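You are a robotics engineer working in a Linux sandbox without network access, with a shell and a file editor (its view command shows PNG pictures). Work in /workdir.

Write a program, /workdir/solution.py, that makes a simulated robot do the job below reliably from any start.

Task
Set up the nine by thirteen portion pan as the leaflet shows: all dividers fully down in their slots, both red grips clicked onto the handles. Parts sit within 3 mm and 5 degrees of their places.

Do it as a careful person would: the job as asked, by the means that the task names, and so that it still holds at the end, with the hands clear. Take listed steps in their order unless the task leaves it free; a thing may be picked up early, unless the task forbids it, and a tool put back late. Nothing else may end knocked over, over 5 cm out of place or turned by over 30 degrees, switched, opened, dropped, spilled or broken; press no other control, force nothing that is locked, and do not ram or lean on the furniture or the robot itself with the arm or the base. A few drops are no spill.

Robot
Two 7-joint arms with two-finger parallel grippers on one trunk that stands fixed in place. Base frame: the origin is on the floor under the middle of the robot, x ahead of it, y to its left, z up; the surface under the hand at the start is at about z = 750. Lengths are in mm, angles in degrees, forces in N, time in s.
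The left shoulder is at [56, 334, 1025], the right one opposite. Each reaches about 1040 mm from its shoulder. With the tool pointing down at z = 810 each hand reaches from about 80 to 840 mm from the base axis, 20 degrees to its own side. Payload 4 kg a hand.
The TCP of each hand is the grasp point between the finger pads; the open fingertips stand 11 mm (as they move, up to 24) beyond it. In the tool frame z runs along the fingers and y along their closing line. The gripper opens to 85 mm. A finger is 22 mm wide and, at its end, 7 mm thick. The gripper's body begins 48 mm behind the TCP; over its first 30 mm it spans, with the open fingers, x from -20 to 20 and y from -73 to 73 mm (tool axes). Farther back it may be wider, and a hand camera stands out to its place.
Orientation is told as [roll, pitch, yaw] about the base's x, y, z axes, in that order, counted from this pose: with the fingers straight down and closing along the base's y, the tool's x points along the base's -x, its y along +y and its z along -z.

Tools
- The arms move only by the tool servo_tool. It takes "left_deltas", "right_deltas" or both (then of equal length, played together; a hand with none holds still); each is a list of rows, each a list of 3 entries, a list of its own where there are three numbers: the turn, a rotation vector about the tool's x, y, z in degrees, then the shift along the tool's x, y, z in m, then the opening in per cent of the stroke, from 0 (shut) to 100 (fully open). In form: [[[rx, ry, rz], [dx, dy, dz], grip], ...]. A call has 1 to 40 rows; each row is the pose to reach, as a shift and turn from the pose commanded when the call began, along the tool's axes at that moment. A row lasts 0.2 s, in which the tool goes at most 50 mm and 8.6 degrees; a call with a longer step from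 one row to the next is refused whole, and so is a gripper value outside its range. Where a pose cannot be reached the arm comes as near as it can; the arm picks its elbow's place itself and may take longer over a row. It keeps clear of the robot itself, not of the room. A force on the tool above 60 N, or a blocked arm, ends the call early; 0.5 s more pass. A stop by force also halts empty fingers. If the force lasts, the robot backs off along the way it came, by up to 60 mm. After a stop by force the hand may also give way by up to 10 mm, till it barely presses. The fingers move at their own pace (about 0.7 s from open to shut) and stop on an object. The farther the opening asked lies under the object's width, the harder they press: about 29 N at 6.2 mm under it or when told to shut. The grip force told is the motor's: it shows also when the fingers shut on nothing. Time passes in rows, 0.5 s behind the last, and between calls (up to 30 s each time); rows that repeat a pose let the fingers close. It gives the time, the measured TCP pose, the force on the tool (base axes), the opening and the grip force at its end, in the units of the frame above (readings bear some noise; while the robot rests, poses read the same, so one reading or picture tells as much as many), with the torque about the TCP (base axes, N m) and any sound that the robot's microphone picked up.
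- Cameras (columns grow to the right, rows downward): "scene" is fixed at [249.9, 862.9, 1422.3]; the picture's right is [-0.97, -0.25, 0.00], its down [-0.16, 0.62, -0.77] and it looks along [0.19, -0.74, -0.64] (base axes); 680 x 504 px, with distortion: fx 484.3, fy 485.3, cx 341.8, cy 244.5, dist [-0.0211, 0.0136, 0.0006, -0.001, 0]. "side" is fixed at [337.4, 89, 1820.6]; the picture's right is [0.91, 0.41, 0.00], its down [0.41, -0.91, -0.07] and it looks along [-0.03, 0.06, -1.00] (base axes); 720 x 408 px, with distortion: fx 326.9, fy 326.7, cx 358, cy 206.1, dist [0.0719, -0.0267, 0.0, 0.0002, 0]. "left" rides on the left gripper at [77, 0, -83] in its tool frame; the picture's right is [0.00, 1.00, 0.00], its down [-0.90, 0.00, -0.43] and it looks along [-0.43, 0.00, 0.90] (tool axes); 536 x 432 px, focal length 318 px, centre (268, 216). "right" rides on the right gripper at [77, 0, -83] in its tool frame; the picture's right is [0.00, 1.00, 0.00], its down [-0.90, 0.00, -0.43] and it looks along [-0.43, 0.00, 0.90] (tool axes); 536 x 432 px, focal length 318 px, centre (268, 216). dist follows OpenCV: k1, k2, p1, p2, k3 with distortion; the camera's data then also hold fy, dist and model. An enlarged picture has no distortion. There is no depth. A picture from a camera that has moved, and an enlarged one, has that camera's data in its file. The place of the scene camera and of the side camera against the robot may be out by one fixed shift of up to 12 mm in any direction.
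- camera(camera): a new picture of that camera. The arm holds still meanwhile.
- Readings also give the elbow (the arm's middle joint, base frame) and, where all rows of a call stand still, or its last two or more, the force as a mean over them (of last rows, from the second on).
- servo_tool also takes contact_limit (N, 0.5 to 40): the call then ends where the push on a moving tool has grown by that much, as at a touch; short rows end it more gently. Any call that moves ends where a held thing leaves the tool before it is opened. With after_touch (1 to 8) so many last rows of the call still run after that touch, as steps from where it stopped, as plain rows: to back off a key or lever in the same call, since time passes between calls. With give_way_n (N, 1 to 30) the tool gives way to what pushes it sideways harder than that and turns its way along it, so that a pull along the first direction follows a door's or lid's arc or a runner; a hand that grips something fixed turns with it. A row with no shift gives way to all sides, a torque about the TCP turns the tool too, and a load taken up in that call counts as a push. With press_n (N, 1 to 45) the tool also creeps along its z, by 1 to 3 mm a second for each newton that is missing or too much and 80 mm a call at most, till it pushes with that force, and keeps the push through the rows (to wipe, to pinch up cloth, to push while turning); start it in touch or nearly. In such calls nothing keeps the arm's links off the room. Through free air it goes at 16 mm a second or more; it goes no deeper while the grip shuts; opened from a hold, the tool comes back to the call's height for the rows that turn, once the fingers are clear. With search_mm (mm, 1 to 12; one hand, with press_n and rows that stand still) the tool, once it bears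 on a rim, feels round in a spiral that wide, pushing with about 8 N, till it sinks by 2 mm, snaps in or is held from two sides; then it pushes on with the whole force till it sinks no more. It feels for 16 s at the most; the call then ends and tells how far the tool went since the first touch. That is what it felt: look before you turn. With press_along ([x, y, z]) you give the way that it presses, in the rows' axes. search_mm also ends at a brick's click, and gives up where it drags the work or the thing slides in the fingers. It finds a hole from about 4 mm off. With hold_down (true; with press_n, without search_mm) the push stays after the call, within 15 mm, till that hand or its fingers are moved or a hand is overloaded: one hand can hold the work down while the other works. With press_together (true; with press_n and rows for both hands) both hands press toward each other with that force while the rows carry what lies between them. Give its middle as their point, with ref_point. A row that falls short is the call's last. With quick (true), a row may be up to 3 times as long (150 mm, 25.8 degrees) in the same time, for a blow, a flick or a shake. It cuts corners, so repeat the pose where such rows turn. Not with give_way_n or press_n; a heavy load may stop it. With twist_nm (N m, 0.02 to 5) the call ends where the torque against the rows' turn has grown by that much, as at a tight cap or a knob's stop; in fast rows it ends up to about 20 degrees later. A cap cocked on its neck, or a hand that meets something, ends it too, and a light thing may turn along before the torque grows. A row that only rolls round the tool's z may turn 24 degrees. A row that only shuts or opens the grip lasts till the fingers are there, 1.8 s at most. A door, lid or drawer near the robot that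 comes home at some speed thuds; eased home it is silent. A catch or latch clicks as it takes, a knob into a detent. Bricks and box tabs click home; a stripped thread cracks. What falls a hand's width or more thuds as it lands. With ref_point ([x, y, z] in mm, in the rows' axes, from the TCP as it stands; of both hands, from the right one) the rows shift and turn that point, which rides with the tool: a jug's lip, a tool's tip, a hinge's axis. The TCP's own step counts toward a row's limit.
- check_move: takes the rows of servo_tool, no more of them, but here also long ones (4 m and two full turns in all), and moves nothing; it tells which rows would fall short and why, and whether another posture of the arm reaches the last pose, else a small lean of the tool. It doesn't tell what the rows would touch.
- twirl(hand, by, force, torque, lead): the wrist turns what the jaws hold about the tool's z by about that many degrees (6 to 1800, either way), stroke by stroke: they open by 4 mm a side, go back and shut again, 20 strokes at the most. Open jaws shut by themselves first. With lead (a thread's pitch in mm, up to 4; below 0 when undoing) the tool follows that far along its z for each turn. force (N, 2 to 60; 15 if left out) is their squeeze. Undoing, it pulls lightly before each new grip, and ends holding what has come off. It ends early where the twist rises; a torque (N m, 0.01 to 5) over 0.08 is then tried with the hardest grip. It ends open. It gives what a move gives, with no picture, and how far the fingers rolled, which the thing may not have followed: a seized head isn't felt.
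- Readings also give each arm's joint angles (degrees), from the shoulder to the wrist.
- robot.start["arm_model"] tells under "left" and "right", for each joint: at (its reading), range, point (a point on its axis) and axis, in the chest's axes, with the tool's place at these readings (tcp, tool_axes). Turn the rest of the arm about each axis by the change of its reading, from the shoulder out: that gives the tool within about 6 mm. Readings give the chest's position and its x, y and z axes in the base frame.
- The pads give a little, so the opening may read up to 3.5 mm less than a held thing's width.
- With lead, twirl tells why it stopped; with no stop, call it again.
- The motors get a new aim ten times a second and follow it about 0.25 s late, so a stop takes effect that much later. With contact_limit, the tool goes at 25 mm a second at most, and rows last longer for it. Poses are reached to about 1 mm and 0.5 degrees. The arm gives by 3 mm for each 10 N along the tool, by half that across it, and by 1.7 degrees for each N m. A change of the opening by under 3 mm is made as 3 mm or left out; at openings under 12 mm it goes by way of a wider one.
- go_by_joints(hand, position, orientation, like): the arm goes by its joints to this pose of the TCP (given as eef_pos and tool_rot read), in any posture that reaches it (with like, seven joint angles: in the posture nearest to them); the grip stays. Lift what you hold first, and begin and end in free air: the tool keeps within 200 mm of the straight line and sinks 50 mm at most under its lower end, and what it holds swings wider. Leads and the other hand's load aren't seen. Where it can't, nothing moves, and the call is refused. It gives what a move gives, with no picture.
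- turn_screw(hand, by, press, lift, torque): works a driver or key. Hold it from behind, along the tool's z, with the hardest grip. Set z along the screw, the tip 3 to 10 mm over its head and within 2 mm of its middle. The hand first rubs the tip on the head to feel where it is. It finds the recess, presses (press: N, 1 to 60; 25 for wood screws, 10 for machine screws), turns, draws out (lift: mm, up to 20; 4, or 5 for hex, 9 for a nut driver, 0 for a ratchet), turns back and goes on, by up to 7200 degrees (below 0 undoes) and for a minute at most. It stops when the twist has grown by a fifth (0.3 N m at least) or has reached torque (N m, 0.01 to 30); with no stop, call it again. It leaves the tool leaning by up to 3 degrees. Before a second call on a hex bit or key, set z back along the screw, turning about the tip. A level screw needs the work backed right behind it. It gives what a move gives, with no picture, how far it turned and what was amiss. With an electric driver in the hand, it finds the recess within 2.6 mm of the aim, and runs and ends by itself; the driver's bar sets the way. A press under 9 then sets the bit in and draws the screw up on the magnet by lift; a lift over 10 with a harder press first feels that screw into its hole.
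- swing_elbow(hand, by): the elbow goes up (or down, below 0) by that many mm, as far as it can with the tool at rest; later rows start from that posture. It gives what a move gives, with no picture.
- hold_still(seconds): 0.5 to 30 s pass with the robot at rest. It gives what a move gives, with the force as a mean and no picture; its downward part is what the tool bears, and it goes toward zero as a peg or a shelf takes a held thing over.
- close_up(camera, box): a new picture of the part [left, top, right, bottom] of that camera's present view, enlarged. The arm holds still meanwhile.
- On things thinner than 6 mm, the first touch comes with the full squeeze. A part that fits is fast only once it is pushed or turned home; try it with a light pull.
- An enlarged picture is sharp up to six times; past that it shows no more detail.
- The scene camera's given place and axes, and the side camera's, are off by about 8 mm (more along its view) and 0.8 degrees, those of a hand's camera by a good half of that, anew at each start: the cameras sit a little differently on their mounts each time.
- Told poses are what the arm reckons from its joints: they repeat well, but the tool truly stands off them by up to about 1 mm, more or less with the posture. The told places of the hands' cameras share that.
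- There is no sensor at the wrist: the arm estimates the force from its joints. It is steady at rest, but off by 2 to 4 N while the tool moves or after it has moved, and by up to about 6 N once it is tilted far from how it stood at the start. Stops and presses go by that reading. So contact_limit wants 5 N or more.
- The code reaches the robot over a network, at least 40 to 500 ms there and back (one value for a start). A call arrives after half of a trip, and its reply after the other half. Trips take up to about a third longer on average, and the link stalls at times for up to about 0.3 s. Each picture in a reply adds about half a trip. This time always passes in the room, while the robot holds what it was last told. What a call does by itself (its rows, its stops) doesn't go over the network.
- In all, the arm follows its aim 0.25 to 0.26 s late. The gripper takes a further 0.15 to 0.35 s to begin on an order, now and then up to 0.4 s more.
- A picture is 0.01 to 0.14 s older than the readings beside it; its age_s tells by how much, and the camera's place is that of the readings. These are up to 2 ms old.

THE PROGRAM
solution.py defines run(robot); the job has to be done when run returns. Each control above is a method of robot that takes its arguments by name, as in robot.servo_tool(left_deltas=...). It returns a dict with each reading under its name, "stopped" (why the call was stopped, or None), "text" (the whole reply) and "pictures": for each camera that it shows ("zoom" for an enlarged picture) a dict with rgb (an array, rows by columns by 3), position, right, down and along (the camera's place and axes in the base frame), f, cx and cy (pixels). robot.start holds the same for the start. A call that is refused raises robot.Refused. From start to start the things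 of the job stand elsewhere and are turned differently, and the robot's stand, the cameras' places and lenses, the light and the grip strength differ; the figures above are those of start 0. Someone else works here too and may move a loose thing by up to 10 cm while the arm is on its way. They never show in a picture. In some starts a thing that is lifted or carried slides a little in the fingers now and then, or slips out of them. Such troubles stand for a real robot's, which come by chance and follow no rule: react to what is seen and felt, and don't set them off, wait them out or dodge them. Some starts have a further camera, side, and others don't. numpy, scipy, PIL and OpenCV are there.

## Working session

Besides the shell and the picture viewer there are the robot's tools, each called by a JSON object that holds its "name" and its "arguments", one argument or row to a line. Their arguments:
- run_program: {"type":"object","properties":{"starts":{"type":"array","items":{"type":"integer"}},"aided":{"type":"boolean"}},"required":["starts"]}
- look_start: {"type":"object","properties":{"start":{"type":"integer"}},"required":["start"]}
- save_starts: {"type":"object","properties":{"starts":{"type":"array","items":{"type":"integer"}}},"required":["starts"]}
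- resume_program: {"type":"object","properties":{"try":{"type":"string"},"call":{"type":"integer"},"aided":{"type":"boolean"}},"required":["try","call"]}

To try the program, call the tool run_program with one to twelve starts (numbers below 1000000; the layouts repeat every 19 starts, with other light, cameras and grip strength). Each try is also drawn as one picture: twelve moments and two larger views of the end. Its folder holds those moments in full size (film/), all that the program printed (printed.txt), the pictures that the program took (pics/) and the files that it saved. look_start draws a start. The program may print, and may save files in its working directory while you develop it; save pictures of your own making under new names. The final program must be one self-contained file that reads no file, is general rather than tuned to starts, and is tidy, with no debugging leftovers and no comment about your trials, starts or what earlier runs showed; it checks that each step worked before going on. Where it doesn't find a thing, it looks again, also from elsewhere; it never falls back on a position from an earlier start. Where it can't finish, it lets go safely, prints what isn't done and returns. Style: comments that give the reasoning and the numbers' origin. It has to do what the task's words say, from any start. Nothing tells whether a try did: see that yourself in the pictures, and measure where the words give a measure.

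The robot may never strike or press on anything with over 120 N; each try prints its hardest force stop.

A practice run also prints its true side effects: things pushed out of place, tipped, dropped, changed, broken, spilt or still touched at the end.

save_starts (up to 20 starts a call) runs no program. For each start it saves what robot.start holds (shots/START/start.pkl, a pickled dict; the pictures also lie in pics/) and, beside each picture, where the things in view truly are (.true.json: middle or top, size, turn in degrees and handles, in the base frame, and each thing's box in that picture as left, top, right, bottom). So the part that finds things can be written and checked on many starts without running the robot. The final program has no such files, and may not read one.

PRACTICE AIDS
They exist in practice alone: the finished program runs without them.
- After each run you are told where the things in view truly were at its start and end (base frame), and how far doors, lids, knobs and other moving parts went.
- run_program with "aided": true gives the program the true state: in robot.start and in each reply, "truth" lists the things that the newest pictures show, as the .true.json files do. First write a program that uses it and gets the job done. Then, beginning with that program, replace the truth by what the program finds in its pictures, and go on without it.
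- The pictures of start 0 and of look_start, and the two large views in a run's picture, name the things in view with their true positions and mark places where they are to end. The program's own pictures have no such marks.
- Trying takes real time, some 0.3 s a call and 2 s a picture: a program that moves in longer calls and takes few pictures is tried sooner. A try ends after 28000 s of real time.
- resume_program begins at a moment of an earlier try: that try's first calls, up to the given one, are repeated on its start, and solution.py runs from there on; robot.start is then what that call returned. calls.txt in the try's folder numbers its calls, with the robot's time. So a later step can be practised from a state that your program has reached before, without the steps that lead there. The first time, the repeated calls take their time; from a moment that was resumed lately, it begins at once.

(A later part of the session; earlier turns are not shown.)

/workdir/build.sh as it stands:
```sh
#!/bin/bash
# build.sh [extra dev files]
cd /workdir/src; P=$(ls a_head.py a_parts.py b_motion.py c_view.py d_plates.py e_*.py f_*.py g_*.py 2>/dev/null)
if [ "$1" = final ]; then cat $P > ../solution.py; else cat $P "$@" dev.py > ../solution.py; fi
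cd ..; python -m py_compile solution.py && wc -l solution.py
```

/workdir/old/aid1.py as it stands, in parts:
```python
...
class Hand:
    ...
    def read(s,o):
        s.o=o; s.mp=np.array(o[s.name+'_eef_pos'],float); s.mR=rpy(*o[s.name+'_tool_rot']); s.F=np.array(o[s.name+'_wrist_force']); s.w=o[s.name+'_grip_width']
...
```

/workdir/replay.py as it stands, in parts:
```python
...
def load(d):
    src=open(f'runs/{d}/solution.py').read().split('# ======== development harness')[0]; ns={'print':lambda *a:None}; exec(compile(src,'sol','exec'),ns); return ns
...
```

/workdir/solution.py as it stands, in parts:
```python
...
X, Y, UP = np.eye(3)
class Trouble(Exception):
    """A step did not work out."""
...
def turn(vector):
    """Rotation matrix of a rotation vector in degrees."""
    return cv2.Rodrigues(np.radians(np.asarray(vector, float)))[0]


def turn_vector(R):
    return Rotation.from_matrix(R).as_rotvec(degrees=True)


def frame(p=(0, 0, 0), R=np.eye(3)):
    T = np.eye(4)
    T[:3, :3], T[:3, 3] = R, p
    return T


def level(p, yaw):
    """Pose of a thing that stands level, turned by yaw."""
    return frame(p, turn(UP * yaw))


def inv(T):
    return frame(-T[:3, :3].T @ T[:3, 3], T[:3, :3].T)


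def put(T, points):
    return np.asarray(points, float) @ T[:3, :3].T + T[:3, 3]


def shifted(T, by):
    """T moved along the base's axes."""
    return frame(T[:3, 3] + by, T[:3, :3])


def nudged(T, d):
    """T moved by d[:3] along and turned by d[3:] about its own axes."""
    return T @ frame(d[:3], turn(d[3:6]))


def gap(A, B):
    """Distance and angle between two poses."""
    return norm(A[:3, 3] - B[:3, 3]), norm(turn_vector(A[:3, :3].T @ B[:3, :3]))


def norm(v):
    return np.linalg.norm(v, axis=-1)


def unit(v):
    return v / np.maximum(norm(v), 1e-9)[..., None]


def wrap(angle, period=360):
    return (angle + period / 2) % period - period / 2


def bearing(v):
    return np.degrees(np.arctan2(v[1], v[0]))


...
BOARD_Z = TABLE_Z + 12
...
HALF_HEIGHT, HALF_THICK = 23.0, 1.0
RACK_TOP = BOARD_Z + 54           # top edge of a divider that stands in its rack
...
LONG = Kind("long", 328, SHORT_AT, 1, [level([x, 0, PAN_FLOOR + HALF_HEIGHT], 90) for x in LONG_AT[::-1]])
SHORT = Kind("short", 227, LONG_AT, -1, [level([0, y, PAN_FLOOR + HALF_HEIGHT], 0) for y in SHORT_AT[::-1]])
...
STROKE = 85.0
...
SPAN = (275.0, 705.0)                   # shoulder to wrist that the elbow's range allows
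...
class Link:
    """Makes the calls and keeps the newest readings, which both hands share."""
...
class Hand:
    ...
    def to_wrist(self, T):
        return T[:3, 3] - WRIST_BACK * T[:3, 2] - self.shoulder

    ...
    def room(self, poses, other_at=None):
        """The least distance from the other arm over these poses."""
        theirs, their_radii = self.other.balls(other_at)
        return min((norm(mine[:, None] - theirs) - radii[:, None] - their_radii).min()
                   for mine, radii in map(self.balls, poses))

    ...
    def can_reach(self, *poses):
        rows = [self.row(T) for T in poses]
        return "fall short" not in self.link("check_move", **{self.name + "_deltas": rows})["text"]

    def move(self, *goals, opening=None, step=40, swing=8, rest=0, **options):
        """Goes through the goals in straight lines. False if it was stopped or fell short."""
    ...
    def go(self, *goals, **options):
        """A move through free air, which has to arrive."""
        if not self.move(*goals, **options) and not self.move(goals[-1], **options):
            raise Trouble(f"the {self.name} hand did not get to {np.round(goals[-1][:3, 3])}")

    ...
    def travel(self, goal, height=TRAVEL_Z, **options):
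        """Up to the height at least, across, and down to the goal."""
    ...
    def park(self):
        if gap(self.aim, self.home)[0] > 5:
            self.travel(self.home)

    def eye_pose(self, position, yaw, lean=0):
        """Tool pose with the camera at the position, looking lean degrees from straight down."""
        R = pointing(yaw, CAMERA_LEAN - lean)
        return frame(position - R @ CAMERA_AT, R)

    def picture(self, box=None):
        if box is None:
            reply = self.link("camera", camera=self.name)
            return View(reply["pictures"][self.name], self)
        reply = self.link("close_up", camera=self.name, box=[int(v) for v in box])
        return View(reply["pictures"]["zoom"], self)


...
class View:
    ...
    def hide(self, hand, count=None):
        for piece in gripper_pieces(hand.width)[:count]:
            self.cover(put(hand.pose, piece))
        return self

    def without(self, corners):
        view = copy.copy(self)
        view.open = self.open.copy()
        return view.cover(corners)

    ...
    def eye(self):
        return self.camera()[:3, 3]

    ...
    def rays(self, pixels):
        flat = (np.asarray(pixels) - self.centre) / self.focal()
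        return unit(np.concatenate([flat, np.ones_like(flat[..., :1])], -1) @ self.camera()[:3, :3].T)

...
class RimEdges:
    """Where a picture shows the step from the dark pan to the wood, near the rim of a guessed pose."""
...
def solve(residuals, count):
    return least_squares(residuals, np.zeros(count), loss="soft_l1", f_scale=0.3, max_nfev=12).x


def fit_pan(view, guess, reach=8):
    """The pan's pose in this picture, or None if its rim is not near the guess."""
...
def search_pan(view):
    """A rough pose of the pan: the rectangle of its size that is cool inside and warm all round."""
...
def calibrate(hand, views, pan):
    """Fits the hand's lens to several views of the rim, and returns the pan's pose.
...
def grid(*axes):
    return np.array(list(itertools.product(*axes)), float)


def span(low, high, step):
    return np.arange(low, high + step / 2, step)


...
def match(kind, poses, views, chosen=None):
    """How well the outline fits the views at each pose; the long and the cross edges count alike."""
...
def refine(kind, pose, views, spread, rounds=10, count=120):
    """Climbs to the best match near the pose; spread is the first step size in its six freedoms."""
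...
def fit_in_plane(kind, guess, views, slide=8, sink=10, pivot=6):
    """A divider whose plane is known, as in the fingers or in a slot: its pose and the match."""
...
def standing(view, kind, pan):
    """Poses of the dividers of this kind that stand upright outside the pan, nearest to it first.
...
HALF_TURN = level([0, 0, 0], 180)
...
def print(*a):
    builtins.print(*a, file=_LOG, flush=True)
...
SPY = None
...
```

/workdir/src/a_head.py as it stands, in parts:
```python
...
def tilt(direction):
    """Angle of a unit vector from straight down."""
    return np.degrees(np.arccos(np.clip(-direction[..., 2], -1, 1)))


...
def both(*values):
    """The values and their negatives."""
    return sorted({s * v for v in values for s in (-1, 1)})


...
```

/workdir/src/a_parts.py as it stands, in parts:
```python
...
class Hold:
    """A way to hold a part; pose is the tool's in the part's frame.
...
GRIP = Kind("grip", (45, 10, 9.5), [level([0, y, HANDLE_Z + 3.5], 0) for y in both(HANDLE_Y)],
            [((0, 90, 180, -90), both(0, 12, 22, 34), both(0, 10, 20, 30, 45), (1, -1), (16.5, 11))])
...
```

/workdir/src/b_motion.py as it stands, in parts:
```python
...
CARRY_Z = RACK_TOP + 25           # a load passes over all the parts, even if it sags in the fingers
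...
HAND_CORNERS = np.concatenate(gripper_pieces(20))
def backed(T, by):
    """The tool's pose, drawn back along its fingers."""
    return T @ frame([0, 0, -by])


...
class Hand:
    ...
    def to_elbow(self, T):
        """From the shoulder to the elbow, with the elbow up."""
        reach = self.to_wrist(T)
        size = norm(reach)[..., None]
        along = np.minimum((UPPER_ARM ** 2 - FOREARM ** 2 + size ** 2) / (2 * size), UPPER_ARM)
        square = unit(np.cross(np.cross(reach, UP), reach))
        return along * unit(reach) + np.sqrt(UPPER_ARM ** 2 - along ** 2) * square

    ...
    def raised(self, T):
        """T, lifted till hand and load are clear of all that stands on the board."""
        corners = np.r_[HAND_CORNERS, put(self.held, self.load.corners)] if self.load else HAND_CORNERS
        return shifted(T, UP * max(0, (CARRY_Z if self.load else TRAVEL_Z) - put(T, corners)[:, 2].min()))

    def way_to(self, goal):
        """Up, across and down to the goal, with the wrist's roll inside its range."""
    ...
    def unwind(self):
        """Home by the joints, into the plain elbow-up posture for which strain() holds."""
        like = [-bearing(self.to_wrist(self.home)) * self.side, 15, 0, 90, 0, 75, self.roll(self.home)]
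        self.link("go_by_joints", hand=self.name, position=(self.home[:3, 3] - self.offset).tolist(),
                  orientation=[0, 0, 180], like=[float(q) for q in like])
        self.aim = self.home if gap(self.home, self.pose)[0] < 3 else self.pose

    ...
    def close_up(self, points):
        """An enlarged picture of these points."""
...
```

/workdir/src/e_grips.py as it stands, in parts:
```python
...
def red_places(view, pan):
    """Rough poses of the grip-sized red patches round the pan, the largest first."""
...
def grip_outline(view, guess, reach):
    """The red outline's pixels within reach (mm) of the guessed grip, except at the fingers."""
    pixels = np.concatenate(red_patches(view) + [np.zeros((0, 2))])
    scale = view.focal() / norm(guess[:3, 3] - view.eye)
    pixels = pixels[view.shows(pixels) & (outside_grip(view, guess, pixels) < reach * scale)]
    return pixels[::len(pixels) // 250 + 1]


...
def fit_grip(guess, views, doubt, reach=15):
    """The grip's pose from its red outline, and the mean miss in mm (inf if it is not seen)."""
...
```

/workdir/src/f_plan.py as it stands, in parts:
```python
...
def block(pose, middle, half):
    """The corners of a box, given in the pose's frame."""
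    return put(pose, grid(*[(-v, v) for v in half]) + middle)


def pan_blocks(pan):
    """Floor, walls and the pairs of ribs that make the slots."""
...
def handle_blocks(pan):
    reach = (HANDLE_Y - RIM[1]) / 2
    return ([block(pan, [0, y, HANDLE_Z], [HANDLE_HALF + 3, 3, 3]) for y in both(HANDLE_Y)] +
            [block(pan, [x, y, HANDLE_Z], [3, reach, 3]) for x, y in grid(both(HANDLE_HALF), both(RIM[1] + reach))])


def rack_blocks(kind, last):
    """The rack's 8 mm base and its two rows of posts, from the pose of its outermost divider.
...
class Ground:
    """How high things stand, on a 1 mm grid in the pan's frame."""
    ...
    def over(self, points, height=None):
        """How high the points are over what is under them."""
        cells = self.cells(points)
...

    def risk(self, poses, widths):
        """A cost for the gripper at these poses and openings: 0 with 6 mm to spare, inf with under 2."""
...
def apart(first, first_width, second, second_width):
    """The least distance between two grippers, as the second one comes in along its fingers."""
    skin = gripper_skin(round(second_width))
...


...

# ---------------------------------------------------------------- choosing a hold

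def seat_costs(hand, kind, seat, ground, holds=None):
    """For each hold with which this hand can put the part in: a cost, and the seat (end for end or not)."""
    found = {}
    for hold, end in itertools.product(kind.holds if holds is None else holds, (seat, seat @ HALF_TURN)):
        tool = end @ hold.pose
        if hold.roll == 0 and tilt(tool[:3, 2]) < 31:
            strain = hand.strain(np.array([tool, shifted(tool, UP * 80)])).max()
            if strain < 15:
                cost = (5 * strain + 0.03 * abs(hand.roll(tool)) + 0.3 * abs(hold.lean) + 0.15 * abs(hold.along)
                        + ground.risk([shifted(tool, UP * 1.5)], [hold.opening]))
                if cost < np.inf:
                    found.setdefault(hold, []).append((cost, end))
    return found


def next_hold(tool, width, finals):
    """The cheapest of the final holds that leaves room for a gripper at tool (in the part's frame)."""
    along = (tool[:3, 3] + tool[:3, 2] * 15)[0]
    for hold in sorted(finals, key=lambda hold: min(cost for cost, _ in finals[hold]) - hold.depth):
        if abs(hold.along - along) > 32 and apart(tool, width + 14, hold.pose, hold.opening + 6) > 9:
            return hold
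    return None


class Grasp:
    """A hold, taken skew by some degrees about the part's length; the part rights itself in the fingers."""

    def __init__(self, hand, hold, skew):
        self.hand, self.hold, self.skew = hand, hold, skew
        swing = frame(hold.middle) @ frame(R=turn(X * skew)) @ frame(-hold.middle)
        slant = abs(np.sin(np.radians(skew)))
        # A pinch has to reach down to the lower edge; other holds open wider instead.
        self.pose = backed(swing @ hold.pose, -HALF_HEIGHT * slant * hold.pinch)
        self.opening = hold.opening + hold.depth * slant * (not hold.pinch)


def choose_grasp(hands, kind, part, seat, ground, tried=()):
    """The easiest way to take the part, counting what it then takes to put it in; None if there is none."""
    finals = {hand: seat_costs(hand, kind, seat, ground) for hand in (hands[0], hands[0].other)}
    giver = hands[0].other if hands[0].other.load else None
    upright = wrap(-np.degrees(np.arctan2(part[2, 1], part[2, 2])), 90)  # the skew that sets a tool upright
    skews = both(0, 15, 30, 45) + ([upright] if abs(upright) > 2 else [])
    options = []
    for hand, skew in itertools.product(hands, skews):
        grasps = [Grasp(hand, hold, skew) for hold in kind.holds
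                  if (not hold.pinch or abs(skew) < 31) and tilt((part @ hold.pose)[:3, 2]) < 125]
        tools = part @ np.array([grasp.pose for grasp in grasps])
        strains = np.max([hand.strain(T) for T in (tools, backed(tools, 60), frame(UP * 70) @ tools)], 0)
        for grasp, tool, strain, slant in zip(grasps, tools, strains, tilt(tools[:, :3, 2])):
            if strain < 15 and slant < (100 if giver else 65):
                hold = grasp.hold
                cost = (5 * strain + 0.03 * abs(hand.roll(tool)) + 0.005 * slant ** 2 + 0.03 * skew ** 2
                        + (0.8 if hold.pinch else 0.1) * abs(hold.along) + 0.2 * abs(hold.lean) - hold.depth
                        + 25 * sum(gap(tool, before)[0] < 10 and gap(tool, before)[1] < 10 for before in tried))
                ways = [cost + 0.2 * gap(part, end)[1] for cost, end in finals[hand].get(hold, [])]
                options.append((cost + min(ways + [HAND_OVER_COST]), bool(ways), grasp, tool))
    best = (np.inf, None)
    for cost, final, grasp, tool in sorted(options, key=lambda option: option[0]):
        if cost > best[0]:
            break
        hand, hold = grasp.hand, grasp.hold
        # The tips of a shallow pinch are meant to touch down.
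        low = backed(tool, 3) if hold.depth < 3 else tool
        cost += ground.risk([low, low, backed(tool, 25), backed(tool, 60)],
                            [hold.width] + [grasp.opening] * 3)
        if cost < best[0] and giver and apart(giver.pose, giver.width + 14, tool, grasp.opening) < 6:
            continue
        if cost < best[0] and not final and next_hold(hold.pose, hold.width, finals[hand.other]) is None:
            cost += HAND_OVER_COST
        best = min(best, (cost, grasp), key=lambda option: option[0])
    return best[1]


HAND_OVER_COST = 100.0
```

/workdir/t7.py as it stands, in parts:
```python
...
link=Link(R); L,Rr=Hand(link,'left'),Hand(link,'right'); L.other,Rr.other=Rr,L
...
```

```bash
cd /workdir; python - <<'E'
p='src/f_plan.py'; s=open(p).read()
s=s.replace("0.3 * abs(hold.lean) + 0.15 * abs(hold.along)\n","0.3 * abs(hold.lean) + 40 * (hold.along / kind.half) ** 2\n")
a=s.index("def next_hold("); b=s.index("class Grasp:")
s=s[:a]+'''def next_hold(tool, width, finals):
    """The cheapest of the final holds that leaves room for a gripper at tool (in the part's frame), and its cost."""
    along = (tool[:3, 3] + tool[:3, 2] * 15)[0]
    costs = {hold: min(cost for cost, _ in ways) + 25 - hold.depth for hold, ways in finals.items()}
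    for hold in sorted(costs, key=costs.get):
        if abs(hold.along - along) > 32 and apart(tool, width + 14, hold.pose, hold.opening + 6) > 9:
            return hold, costs[hold]
    return None, HAND_OVER_COST


'''+s[b:]
s=s.replace('''        if cost < best[0] and not final and next_hold(hold.pose, hold.width, finals[hand.other]) is None:
            cost += HAND_OVER_COST
''','''        if cost < best[0] and not final:
            cost += spare(hand.other, hold)
''')
s=s.replace('''    giver = hands[0].other if hands[0].other.load else None
''','''    giver = hands[0].other if hands[0].other.load else None
    spare = functools.lru_cache(None)(lambda hand, hold: next_hold(hold.pose, hold.width, finals[hand])[1])
''')
s=s.replace("+ 0.2 * abs(hold.lean) - hold.depth\n","+ 0.2 * abs(hold.lean) - hold.depth\n                        + 0.03 * abs(tool[1, 3] - hand.shoulder[1])\n")
s=s.replace("\n\nHAND_OVER_COST = 100.0\n","")
s=s.replace("choosing a hold\n\n","choosing a hold\n\nHAND_OVER_COST = 100.0\n\n\n")
s+='''

def meeting(giver, hold, ground):
    """The giver's pose, low over the pan, in which the other hand can take the part with this hold."""
    taker, options = giver.other, []
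    for x, y, yaw, roll in grid((-80, -30, 0), (-50, 0, 50), span(0, 330, 30), span(0, 345, 15)):
        part = ground.pan @ level([x, y, 0], yaw) @ frame(R=turn(X * roll))
        giving, taking = part @ inv(giver.held), part @ hold.pose
        slants = tilt(np.array([giving[:3, 2], taking[:3, 2]]))
        if slants.max() < 95:
            corners = np.r_[put(part, giver.load.corners), put(giving, HAND_CORNERS), put(taking, HAND_CORNERS)]
            lift = frame(UP * (CARRY_Z + 10 - corners[:, 2].min()))
            giving, taking = lift @ giving, lift @ taking
            cost = (5 * (giver.strain(giving) + taker.strain(np.array([taking, backed(taking, 90)])).max())
                    + 0.005 * slants @ slants + 0.2 * abs(wrap(yaw, 180)) + 0.1 * abs(x) + 0.05 * gap(giving, giver.aim)[1]
                    + 0.05 * (abs(giver.roll(giving)) + abs(taker.roll(taking))))
            options.append((cost, giving, taking))
    for cost, giving, taking in sorted(options, key=lambda option: option[0])[:40]:
        if (taker.room([backed(taking, 90)], giving) > 22 and ground.risk([giving, backed(taking, 90)], [60, 30]) == 0
                and giver.can_reach(giver.way_to(giving))):
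            return giving, taking
    raise Trouble("the hands can't meet to pass the part")


def viewpoints(hand, target, distance, count, ground, axis=UP):
    """Tool poses from which the camera sees the target from well-spread directions round the axis."""
    towards = turn(unit(np.cross(UP, axis)) * tilt(-axis))
    # The target shows 10 degrees over the picture's middle, clear of the fingers.
    above = eye_pose(UP * distance, 0, 10)
    places = []
    for slant, azimuth in [(0, 0)] + grid((16, 32, 45), span(0, 330, 30)).tolist():
        swing = towards @ turn(turn(UP * azimuth) @ Y * slant)
        poses = np.array([frame(target, swing @ turn(UP * spin)) @ above for spin in range(0, 360, 30)])
        leaning_back = (hand.to_elbow(poses)[:, :2] * unit(hand.to_wrist(poses)[:, :2])).sum(1) < 20
        costs = (3 * hand.strain(poses) + 0.06 * np.abs(hand.roll(poses)) + 0.002 * tilt(poses[:, :3, 2]) ** 2
                 + 8 * leaning_back + 0.5 * max(0, slant - 32))
        for k in np.argsort(costs)[:4]:
            clear = ground.over(put(poses[k], HAND_CORNERS)).min() > 60
            if costs[k] < 45 and clear and (not hand.other.load or hand.room([poses[k]]) > 25):
                places.append((costs[k], swing @ UP, poses[k]))
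                break
    chosen = []
    while places and len(chosen) < count:
        def worth(place):
            angles = [np.degrees(norm(place[1] - other[1])) for other in chosen]
            return (min(angles) if chosen else -np.degrees(norm(place[1] - axis))) - place[0]
        chosen.append(places.pop(int(np.argmax([worth(place) for place in places]))))
    return [pose for _, _, pose in chosen]
'''
open(p,'w').write(s)
p='src/e_grips.py'; s=open(p).read()
s+='''

def seek_grip(views, near):
    """The pose of a grip that lies in any way near this point, and the mean miss in mm."""
    squares, sums, planes = np.eye(3) * 1e-3, near * 1e-3, [UP * 0.1]
    for view in views:
        pixels = grip_outline(view, frame(near), 45)
        if len(pixels) > 30:
            # Its middle lies on the ray through the patch's middle, its length in the plane of the patch's length.
            middle = pixels.mean(0)
            ray, aside = view.rays([middle, middle + 50 * np.linalg.svd(pixels - middle, full_matrices=False)[2][0]])
            square = np.eye(3) - np.outer(ray, ray)
            squares, sums = squares + square, sums + square @ view.eye
            planes.append(unit(np.cross(ray, aside)))
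    along = np.linalg.svd(np.array(planes))[2][-1]
    across = unit(np.cross(UP + 0.01 * X, along))
    guess = frame(np.linalg.solve(squares, sums), np.array([along, across, np.cross(along, across)]).T)
    fits = [fit_grip(guess @ frame(R=turn(X * roll)), views, np.array([8, 8, 8, 20, 10, 10])) for roll in range(0, 360, 45)]
    return min(fits, key=lambda fit: fit[1])
'''
open(p,'w').write(s)
E
cat > src/g_job.py <<'E'


# ---------------------------------------------------------------- the job

CARRY = 75.0    # a divider over its seat: the lower edge clears the rim by 25 mm
ENTRY = 54.0    # the lower edge is 4 mm over the rim
ENGAGED = 38.0  # the ends are in the slots' mouths
TRIES = 10      # for each part


class Job:
    def __init__(self, robot):
        self.link = Link(robot)
        self.left, self.right = self.hands = Hand(self.link, "left"), Hand(self.link, "right")
        self.left.other, self.right.other = self.right, self.left
        self.pan = None
        self.racked = {LONG: [], SHORT: []}  # poses, nearest to the pan first
        self.racks = {}                      # blocks of each rack
        self.loose = []                      # poses of the grips that are still to be fitted
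        self.done = []                       # kind and slot of what is in place
        self.lost = None                     # where a part was last, if it is neither racked nor in place
        self.tried = []                      # tool poses of grasps that failed on the present part

    def ground(self, floor=BOARD_Z):
        parts = [(kind, self.pan @ slot) for kind, slot in self.done] + [(GRIP, pose) for pose in self.loose]
        parts += [(kind, pose) for kind, poses in self.racked.items() for pose in poses]
        blocks = pan_blocks(self.pan) + handle_blocks(self.pan) + sum(self.racks.values(), [])
        return Ground(self.pan, blocks + [put(pose, kind.corners) for kind, pose in parts], floor)

    # ---- looking

    def look(self, hand, position, yaw=180, lean=0):
        """A picture from about that place; the camera comes nearer to the shoulder if it must."""
        pose = eye_pose(np.array(position, float), yaw, lean)
        reach = hand.to_wrist(pose)
        hand.travel(shifted(pose, -unit(reach) * max(0, norm(reach) - SPAN[1])), opening=STROKE, rest=1)
        return hand.picture().hide(hand.other)

    def nearer_hand(self, point):
        return self.left if point[1] > 0 else self.right

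    def find_pan(self, hand):
        for position in ([540, 80, 1300], [460, 250, 1300], [460, -100, 1300], [660, 80, 1300]):
            pan = search_pan(self.look(hand, position))
            if pan is not None:
                return pan
        raise Trouble("the pan was not found")

    def survey(self):
        # From the start the hands may stand close together, so the outer one leaves first.
        for hand in sorted(self.hands, key=lambda h: -h.side * h.aim[1, 3]):
            hand.unwind()
        self.pan = self.find_pan(self.left)
        for hand in self.hands:
            # Turning about the vertical shows the mount's shift, moving sideways its roll.
            s = hand.side
            places = (([20, 130 * s, 380], 180, 0), ([50, 40 * s, 300], 180, 15), ([-20, -90 * s, 380], 180, 0),
                      ([-30, 20 * s, 370], 135 * s, 0), ([-30, 0, 350], 90 * s, 0))
            views = [self.look(hand, self.pan[:3, 3] + place, yaw, lean) for place, yaw, lean in places]
            pan = calibrate(hand, views, self.pan)
            print(hand.name, "lens", hand.lens, pan[:2, 3], bearing(pan[:3, 0]))  # DEV
            if hand is self.left:
                self.pan = pan
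            else:
                hand.offset = (self.pan - pan)[:3, 3]
                hand.aim = shifted(hand.aim, hand.offset)
        self.look_at_rack(self.right, SHORT)
        self.look_for_grips(self.right)

    def check_pan(self, hand):
        """Measures the pan anew from above, for it may have been moved."""
        for _ in range(3):
            view = self.look(hand, put(self.pan, [-30, 30 * hand.side, 380]))
            pan = fit_pan(view, self.pan)
            if pan is not None:
                print("pan moved", (inv(self.pan) @ pan)[:2, 3], round(bearing((inv(self.pan) @ pan)[:3, 0]), 2))  # DEV
                self.pan = pan
                return view
            self.pan = self.find_pan(hand)
        raise Trouble("the pan's rim could not be measured")

    def look_at_rack(self, hand, kind):
        """Finds the dividers of this kind that stand in their rack."""
        side = 1 if kind is LONG else -1
        places = [put(self.pan, [x, y * side, 0]) for x, y in ((-70, 300), (-70, 430), (60, 330), (-70, -300))]
        for place in [pose[:3, 3] for pose in self.racked[kind][:1]] + places:
            view = self.look(hand, [place[0] - 10, place[1], RACK_TOP + 330])
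            found = standing(view, kind, self.pan)
            if found:
                spread = np.array([0.3, 0.6, 0.1, 0.1, 0.05, 0.2])
                self.racked[kind] = [refine(kind, pose, [view], spread, 5)[0] for pose in found]
                last = self.racked[kind][-1]
                self.racks[kind] = rack_blocks(kind, last if put(inv(last), self.pan[:3, 3])[1] > 0 else last @ HALF_TURN)
                return
        raise Trouble(f"no {kind.name} was found")

    def look_for_grips(self, hand):
        """Finds the grips that are not on a handle yet, from right to left."""
        fitted = [put(self.pan, slot[:3, 3]) for kind, slot in self.done if kind is GRIP]
        self.loose = []
        for x, y in ((-120, 0), (-120, 220), (-120, -220), (0, 0)):
            for pose in red_places(self.look(hand, put(self.pan, [x, y, 420]), lean=10), self.pan):
                known = fitted + [other[:3, 3] for other in self.loose]
                if len(known) < 2 and all(norm((pose[:3, 3] - place)[:2]) > 30 for place in known):
                    self.loose.append(pose)
            if len(self.loose) + len(fitted) == 2:
                break
        self.loose.sort(key=lambda pose: pose[1, 3])

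    def locate(self, hand, kind, near, axis=UP):
        """The pose of a part that lies or is held in any way near this point, or None."""
        views, ground = [], self.ground()
        for pose in viewpoints(hand, near, *((280, 3) if kind is GRIP else (370, 4)), ground, axis):
            try:
                hand.travel(pose, opening=STROKE, rest=1)
            except Trouble:
                continue
            view = hand.close_up(block(frame(near), [0, 0, 0], [62, 62, 20])) if kind is GRIP else hand.picture()
            views.append(view.hide(hand.other))
        if kind is GRIP:
            part, miss = seek_grip(views, near)
            print("GRIP seen", part[:3, 3], turn_vector(part[:3, :3]), round(miss, 2))  # DEV
            return part if miss < 0.9 else None
        known = [self.pan @ slot for other, slot in self.done if other is kind] + self.racked[kind]
        return seek_divider(kind, views, near, known, ground)

    def find(self, hand, kind):
        """The pose of the part that comes next."""
        if kind is GRIP:
            self.look_for_grips(hand)
            if self.loose:
                # The handles are fitted from right to left, too; but a lost grip comes first.
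                k = 0 if self.lost is None else np.argmin([norm(pose[:3, 3] - self.lost) for pose in self.loose])
                part = self.locate(hand, kind, self.loose.pop(k)[:3, 3] + UP * 15)
                if part is not None:
                    return part
        elif self.lost is None:
            self.look_at_rack(hand, kind)
            return self.racked[kind].pop(0)
        else:
            places = [self.lost] + [put(self.pan, [x, y, 0]) for x, y in ((-40, 0), (-80, 250), (-80, -250), (-200, 0))]
            for place in places:
                part = self.locate(hand, kind, np.r_[place[:2], BOARD_Z + 35])
                if part is not None:
                    self.lost = part[:3, 3]
                    return part
        raise Trouble(f"the {kind.name} was not found")

    # ---- taking

    def fetch(self, kind, seat):
        """Finds the next part and takes it; returns the hand that has it, or None if it has fallen into place."""
        rough = self.lost if self.lost is not None else seat[:3, 3] if kind is GRIP else Y * (1 if kind is LONG else -1)
        hands = [self.nearer_hand(rough)]
        hands.append(hands[0].other)
        for _ in range(2):
            self.check_pan(hands[0])
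            part = self.find(hands[0], kind)
            if lies_in(kind, part, seat):
                return None
            grasp = choose_grasp(hands, kind, part, seat, self.ground(min(BOARD_Z, put(part, kind.corners)[:, 2].min() + 3)), self.tried)
            if grasp is None:
                raise Trouble(f"the {kind.name} can't be taken where it lies")
            if grasp.hand is hands[0]:
                break
            # Each hand goes by its own camera, for the two arms' readings differ a little.
            if self.lost is None and kind is not GRIP:
                self.racked[kind].insert(0, part)
            hands = [grasp.hand]
        hold = grasp.hold
        print("PICK", kind.name, grasp.hand.name, part[:3, 3], dict(roll=hold.roll, along=hold.along, lean=hold.lean, depth=hold.depth, skew=round(grasp.skew)))  # DEV
        stray = self.lost is not None
        self.take(grasp, kind, part)
        hand = grasp.hand
        if not hand.move(hand.raised(hand.aim), step=15, **({"contact_limit": 15} if stray else {})):
            raise Trouble(f"the {kind.name} is caught under something")
        return hand

    def last_look(self, hand, kind, hold, part):
        """Corrects the part's pose across the fingers, and makes sure that it is still there."""
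        if kind is GRIP:
            view = hand.close_up(put(part, kind.corners * 1.4)).hide(hand.other)
            seen, miss = fit_grip(part, [view], np.array([2, 2, 2, 0.1, 0.1, 0.1]) * np.r_[1 - 0.95 * np.abs(hold.pose[:3, 2]), 1 + 20 * np.abs(hold.pose[:3, 2])])
            there = miss < 1
            print("last look", (inv(part) @ seen)[:3, 3], round(miss, 2))  # DEV
        else:
            view = hand.picture().hide(hand.other)
            spread = [1, 0.1, 1, 0.1, 0.3, 0.05] if hold.pinch else [0.1, 1, 0.1, 0.1, 0.05, 0.3]
            seen, score = refine(kind, part, [view], np.array(spread))
            there = max(score, match(kind, seen[None], [view], kind.lengthwise)[0]) > 0.3
            print("last look", (inv(part) @ seen)[:3, 3], round(score, 2), match(kind, seen[None], [view], kind.lengthwise))  # DEV
        if not there:
            raise Trouble(f"the {kind.name} is no longer where it was")
        return seen

    def take(self, grasp, kind, part):
        """Closes the fingers on the part."""
        hand, hold = grasp.hand, grasp.hold
        self.tried.append(part @ grasp.pose)
        hand.travel(backed(part @ grasp.pose, 90 if hand.other.load else 55), opening=grasp.opening, rest=2)
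        part = self.last_look(hand, kind, hold, part)
        goal = backed(part @ grasp.pose, -4 * (hold.depth < 3))
        hand.go(backed(goal, hold.depth + 20), step=15)
        free = hand.move(goal, step=2 if hold.pinch else 5, contact_limit=7)
        short = gap(goal, hand.pose)[0]
        if not free and short > (hold.depth + 6 if hold.pinch else 0.4 * hold.depth):
            hand.go(backed(hand.aim, 50), step=15)
            raise Trouble(f"the fingers met something on their way to the {kind.name}")
        # The tips come forward as they shut: on a surface they have to ride along it.
        hand.move(opening=0, **({"press_n": 5, "rest": 7} if hold.pinch and not free else {}))
        self.lost = part[:3, 3]
        if not 0.5 * hold.width < hand.width < hold.width + 3 + 0.4 * abs(grasp.skew):
            hand.move(opening=grasp.opening)
            hand.go(backed(hand.aim, 50), step=15)
            raise Trouble(f"the fingers missed the {kind.name}")
        self.tried.pop()
        hand.load, hand.hold = kind, hold
        hand.held = inv(hand.pose) @ part if hold.pinch else inv(backed(hold.pose, short))

    def release(self, hand, way):
        """Opens the fingers and draws them away by this vector."""
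        opening = hand.hold.opening + 4 * hand.hold.pinch
        hand.load = None
        hand.move(opening=opening)
        hand.go(shifted(hand.aim, way), step=15)

    def pass_on(self, giver, seat):
        """The other hand takes the part, with a hold that suits its seat if there is one."""
        taker, kind, ground = giver.other, giver.load, self.ground()
        taker.park()
        hold = next_hold(inv(giver.held), giver.width, seat_costs(taker, kind, seat, ground))[0]
        if hold is None:
            others = {hold: [(abs(hold.along) + abs(hold.lean), None)] for hold in kind.holds if hold.depth > 10}
            hold = next_hold(inv(giver.held), giver.width, others)[0]
        giving, taking = meeting(giver, hold, ground)
        giver.travel(giving, step=30, swing=6, rest=1)
        part = self.locate(taker, kind, (giver.pose @ giver.held)[:3, 3], unit(UP - taking[:3, 2]))
        giver.move()
        grasp = part is not None and choose_grasp([taker], kind, part, seat, ground, self.tried)
        if not grasp:
            raise Trouble(f"the {kind.name} can't be taken from the {giver.name} hand")
        giver.held = inv(giver.pose) @ part
        self.take(grasp, kind, part)
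        self.release(giver, -60 * giver.aim[:3, 2])
        giver.park()
        return taker

    # ---- dividers

    def post(self, holder, holder_at, plate):
        """Where the other hand's camera watches a divider from: broadside, 35 degrees off the vertical.

        From there the top edge is bright, and no other edge of the pan lines up with it.
        """
        watcher, options = holder.other, []
        for end, side, slant in itertools.product((np.eye(4), HALF_TURN), (-35, 35), both(0, 10, 20)):
            pose = plate @ end @ frame(UP * HALF_HEIGHT, turn(X * side) @ turn(Y * slant)) @ eye_pose(UP * 380, 180)
            crowded = max(0, 30 - watcher.room([pose], holder_at))
            options.append((watcher.strain(pose) + crowded + 0.3 * abs(slant) + 0.02 * gap(pose, watcher.aim)[1], pose))
        print("post cost", round(min(o[0] for o in options), 1))  # DEV
        return min(options, key=lambda option: option[0])[1]

    def watch(self, holder, **ranges):
        """Measures how the divider sits in the fingers, from an enlarged picture of each half.

        Returns by how many degrees it has pivoted.
        """
        kind, guess = holder.load, holder.pose @ holder.held
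        views = [holder.other.close_up(put(guess, grid((end * 25, end * (kind.half + 30)), [0], (-50, 35)))).hide(holder)
                 for end in (-1, 1)]
        plate, score = fit_in_plane(kind, guess, views, **ranges)
        # The same pictures show the walls at its ends; measuring from them cancels the camera's errors.
        along, misses = guess[:3, 0], []
        for view in views:
            edges = RimEdges(view.without(put(plate, kind.corners)), self.pan, 8)
            ends = np.abs(edges.outward @ self.pan[:3, :3].T @ along) > 0.9
            if ends.sum() > 8:
                here, there = edges.misses(self.pan)[ends], edges.misses(shifted(self.pan, along))[ends]
                misses.append(np.median(here / (here - there)))
        # The fingers fix the divider's plane; it can only have slid within that.
        change = inv(guess) @ shifted(plate, -along * np.mean(misses or [0]))
        pivot = turn_vector(change[:3, :3])[1]
        print("watch", change[:3, 3], turn_vector(change[:3, :3]), round(score, 2), "rim", np.array(misses))  # DEV
        holder.held = nudged(holder.held, np.r_[change[0, 3], 0, change[2, 3], 0, pivot, 0])
        return pivot

    def insert(self, hand, seat):
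        """Lowers the held divider into its slot."""
        def wanted(height):
            return shifted(seat, UP * height + seat[:3, 0] * bias)

        def height():
            return (hand.pose @ hand.held)[2, 3] - seat[2, 3]

        bias = 0.0
        hand.travel(wanted(CARRY) @ inv(hand.held), step=30, swing=6, rest=1)
        hand.other.travel(self.post(hand, hand.aim, wanted(ENTRY)), opening=STROKE, rest=1)
        for _ in range(5):
            self.watch(hand, slide=10, sink=12, pivot=8)
            hand.go(wanted(ENTRY) @ inv(hand.held), step=6, swing=1.5, rest=1)
            for _ in range(3):
                self.watch(hand, slide=4, sink=6, pivot=3)
                error = inv(wanted(ENTRY)) @ hand.pose @ hand.held
                print("entry error", error[:3, 3], turn_vector(error[:3, :3]))  # DEV
                if abs(error[0, 3]) < 0.6 and abs(turn_vector(error[:3, :3])[1]) < 0.6:
                    break
                hand.aim = shifted(hand.aim, 0.6 * (hand.pose - hand.aim)[:3, 3])
                hand.go(wanted(ENTRY) @ inv(hand.held), step=2, swing=1, rest=1)
            free = hand.move(shifted(hand.aim, UP * (ENGAGED - ENTRY)), step=2, rest=1, contact_limit=7)
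            pivot = self.watch(hand, slide=4, sink=8, pivot=7)
            if free and abs(pivot) < 1.2:
                break
            print("CAUGHT", free, pivot)  # DEV
            # An end that is caught on the rim stays up, so the divider stands too far towards it.
            bias += 0.8 * np.sign(pivot) * (abs(pivot) > 0.8)
            hand.go(shifted(hand.aim, UP * (CARRY - ENGAGED - 5)), step=8)
        else:
            raise Trouble("the divider does not enter its slot")
        hand.move(shifted(hand.aim, -UP * (height() - 5)), step=4, contact_limit=10)
        hand.move(shifted(hand.aim, -UP * (height() + 2.5)), step=1, contact_limit=8)
        print("seat", height())  # DEV
        self.release(hand, UP * 60)

    def press(self, kind, seat, along, force):
        """Presses on the part's top with shut fingers; returns how far above its place it is there."""
        options, ground = [], self.ground()
        for hand, lean, facing in itertools.product(self.hands, both(0, 8, 16, 24), (1, -1)):
            tool = seat @ Hold(kind.size, 0, along, lean, facing, 0, width=0).pose
            strain = hand.strain(np.array([tool, shifted(tool, UP * 90)])).max()
            cost = (5 * strain + 0.5 * abs(lean) + 0.1 * sum(gap(tool, hand.aim)) + 0.03 * abs(hand.roll(tool))
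                    + ground.risk([shifted(tool, UP * 1.5)], [0]))
            options.append((cost, hand, tool))
        _, hand, tool = min(options, key=lambda option: option[0])
        hand.travel(shifted(tool, UP * 50), opening=0)
        if hand.move(shifted(tool, UP * 5), step=4, contact_limit=8) or force > 10:
            hand.move(shifted(hand.aim, -UP * (8 + 0.4 * force)), step=1, contact_limit=force)
        height = hand.pose[2, 3] - tool[2, 3]
        print("PRESS", hand.name, along, round(height, 1))  # DEV
        hand.go(shifted(hand.aim, UP * 50), step=25)
        return height

    # ---- grips

    def click_on(self, hand, slot):
        """Presses the held grip onto its handle."""
        for height in (30, 15):
            hand.travel(shifted(self.pan @ slot, UP * height) @ inv(hand.held), step=30, swing=6, rest=1)
            view = hand.close_up(put(hand.pose @ hand.held, GRIP.corners * 1.3))
            seen, miss = fit_grip(hand.pose @ hand.held, [view], np.array([4, 0.2, 2, 0.2, 3, 0.2]))
            print("in hand", (inv(hand.pose @ hand.held) @ seen)[:3, 3], turn_vector((inv(hand.pose @ hand.held) @ seen)[:3, :3]), round(miss, 2))  # DEV
        hand.go(shifted(self.pan @ slot, UP * 12) @ inv(hand.held), step=5, rest=1)
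        clicks = self.link.clicks
        # It snaps on at 15 to 21 N.
        for force in (24, 10):
            if self.link.clicks == clicks:
                hand.move(shifted(hand.aim, -UP * force), step=1, contact_limit=force)
        print("clicks", self.link.clicks - clicks, (hand.pose @ hand.held)[2, 3] - (self.pan @ slot)[2, 3])  # DEV
        self.release(hand, UP * 60)
        return self.link.clicks > clicks

    # ---- one part

    def place(self, kind, slot):
        hand = self.fetch(kind, self.pan @ slot)
        for _ in range(3):
            if hand is None:
                break
            ways = seat_costs(hand, kind, self.pan @ slot, self.ground(), [hand.hold]).get(hand.hold)
            if ways:
                seat = min(ways, key=lambda way: way[0] + 0.2 * gap(hand.pose @ hand.held, way[1])[1])[1]
                if kind is GRIP:
                    self.click_on(hand, inv(self.pan) @ seat)
                else:
                    self.insert(hand, seat)
                break
            hand = self.pass_on(hand, self.pan @ slot)
        seat = self.pan @ slot
        self.lost = seat[:3, 3]
        if kind is GRIP:
            part = self.locate(hand or self.nearer_hand(self.lost), kind, self.lost)
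            print("GRIP at", (inv(seat) @ part)[:3, 3], turn_vector((inv(seat) @ part)[:3, :3]))  # DEV
        else:
            for force in (8, 20, 20):
                heights = [self.press(kind, seat, along, force) for along in both(kind.half - 27)]
                if max(np.abs(heights)) < 2:
                    break
            else:
                raise Trouble(f"the {kind.name} is not down in its slot")

    def fill(self, kind, slot):
        for _ in range(TRIES):
            try:
                self.place(kind, slot)
            except Trouble as trouble:
                print(f"{trouble}; trying again")
                self.let_go(trouble)
            else:
                self.done.append((kind, slot))
                self.lost, self.tried = None, []
                return
        raise Trouble(f"a {kind.name} could not be put in its place")

    def let_go(self, trouble):
        for hand in self.hands:
            if hand.hold is not None and hand.opening == 0 and isinstance(trouble, Dropped):
                self.lost = hand.pose[:3, 3]
                hand.move(shifted(hand.aim, UP * 60), step=20)


def lies_in(kind, part, seat):
    """Whether the part stands in its place or right over it, so that it only needs pressing down."""
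    error = inv(seat) @ part
    ends = put(error, [[-kind.half, 0, 0], [kind.half, 0, 0]])
    return abs(error[0, 3]) < 3 and np.abs(ends[:, 1]).max() < 3 and ends[:, 2].max() < 15 and error[2, 2] > 0.98


def run(robot):
    job = Job(robot)
    job.survey()
    for kind in (LONG, SHORT, GRIP):
        for slot in kind.slots:
            job.fill(kind, slot)
E
cat > src/x_data.py <<'E'


def seek_divider(kind, views, near, known, ground):
    import pickle
    fz=lambda v:dict(rgb=v.rgb.astype(np.uint8),told=v.told,f=v.f,centre=v.centre,open=v.open,lens=v.hand.lens,offset=v.hand.offset,name=v.hand.name)
    pickle.dump(dict(kind=kind.name,views=[fz(v) for v in views],near=near,known=known,pan=ground.pan,height=ground.height,truth=SPY.truth),open('seek0.pkl','wb'))
    raise RuntimeError('stop')
_take=Job.take
def take(self,grasp,kind,part):
    if kind is GRIP and not any(k is GRIP for k,_ in self.done):
        h=grasp.hand
        for pose in viewpoints(h,put(part,[45,0,0]),170,1,self.ground(),unit(part[:3,0]*np.sign(part[0,0])+UP*.8)):
            h.travel(pose,opening=STROKE,rest=1); h.close_up(put(part,grid([45*np.sign(part[0,0])],(-14,14),(-14,14))))
    _take(self,grasp,kind,part)
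Job.take=take
E
sed -i 's/cat \$P > ..\/solution.py/cat $P | grep -v "# DEV$" > ..\/solution.py/' build.sh; ./build.sh x_data.py; python t7.py | head -8
```

```text
1607 solution.py
[4416, 4412, 4268] [1456, 1456, 1008]
long ('left', 'roll', 0, 'along', 0, 'lean', 0, 'depth', 25, 'skew', 0, 'yaw', 180) 1.3
short0 ('left', 'roll', 0, 'along', 21, 'lean', 0, 'depth', 25, 'skew', 0, 'yaw', 180) 0.9
flat long ('right', 'roll', 0, 'along', 0, 'lean', 0, 'depth', 25, 'skew', -30, 'yaw', -150) 1.3
flat short ('left', 'roll', -90, 'along', 6, 'lean', 0, 'depth', 11, 'skew', 0, 'yaw', -175) 2.3
grip ('left', 'roll', 0, 'along', 12, 'lean', -10, 'depth', 16.5, 'skew', 0, 'yaw', 139) 0.5
grip side ('right', 'roll', -90, 'along', -34, 'lean', 0, 'depth', 16.5, 'skew', 0, 'yaw', -41) 5.1
long ('left', 'roll', 0, 'along', 0, 'lean', 0, 'depth', 25, 'skew', 0, 'yaw', 180) 0.9
```

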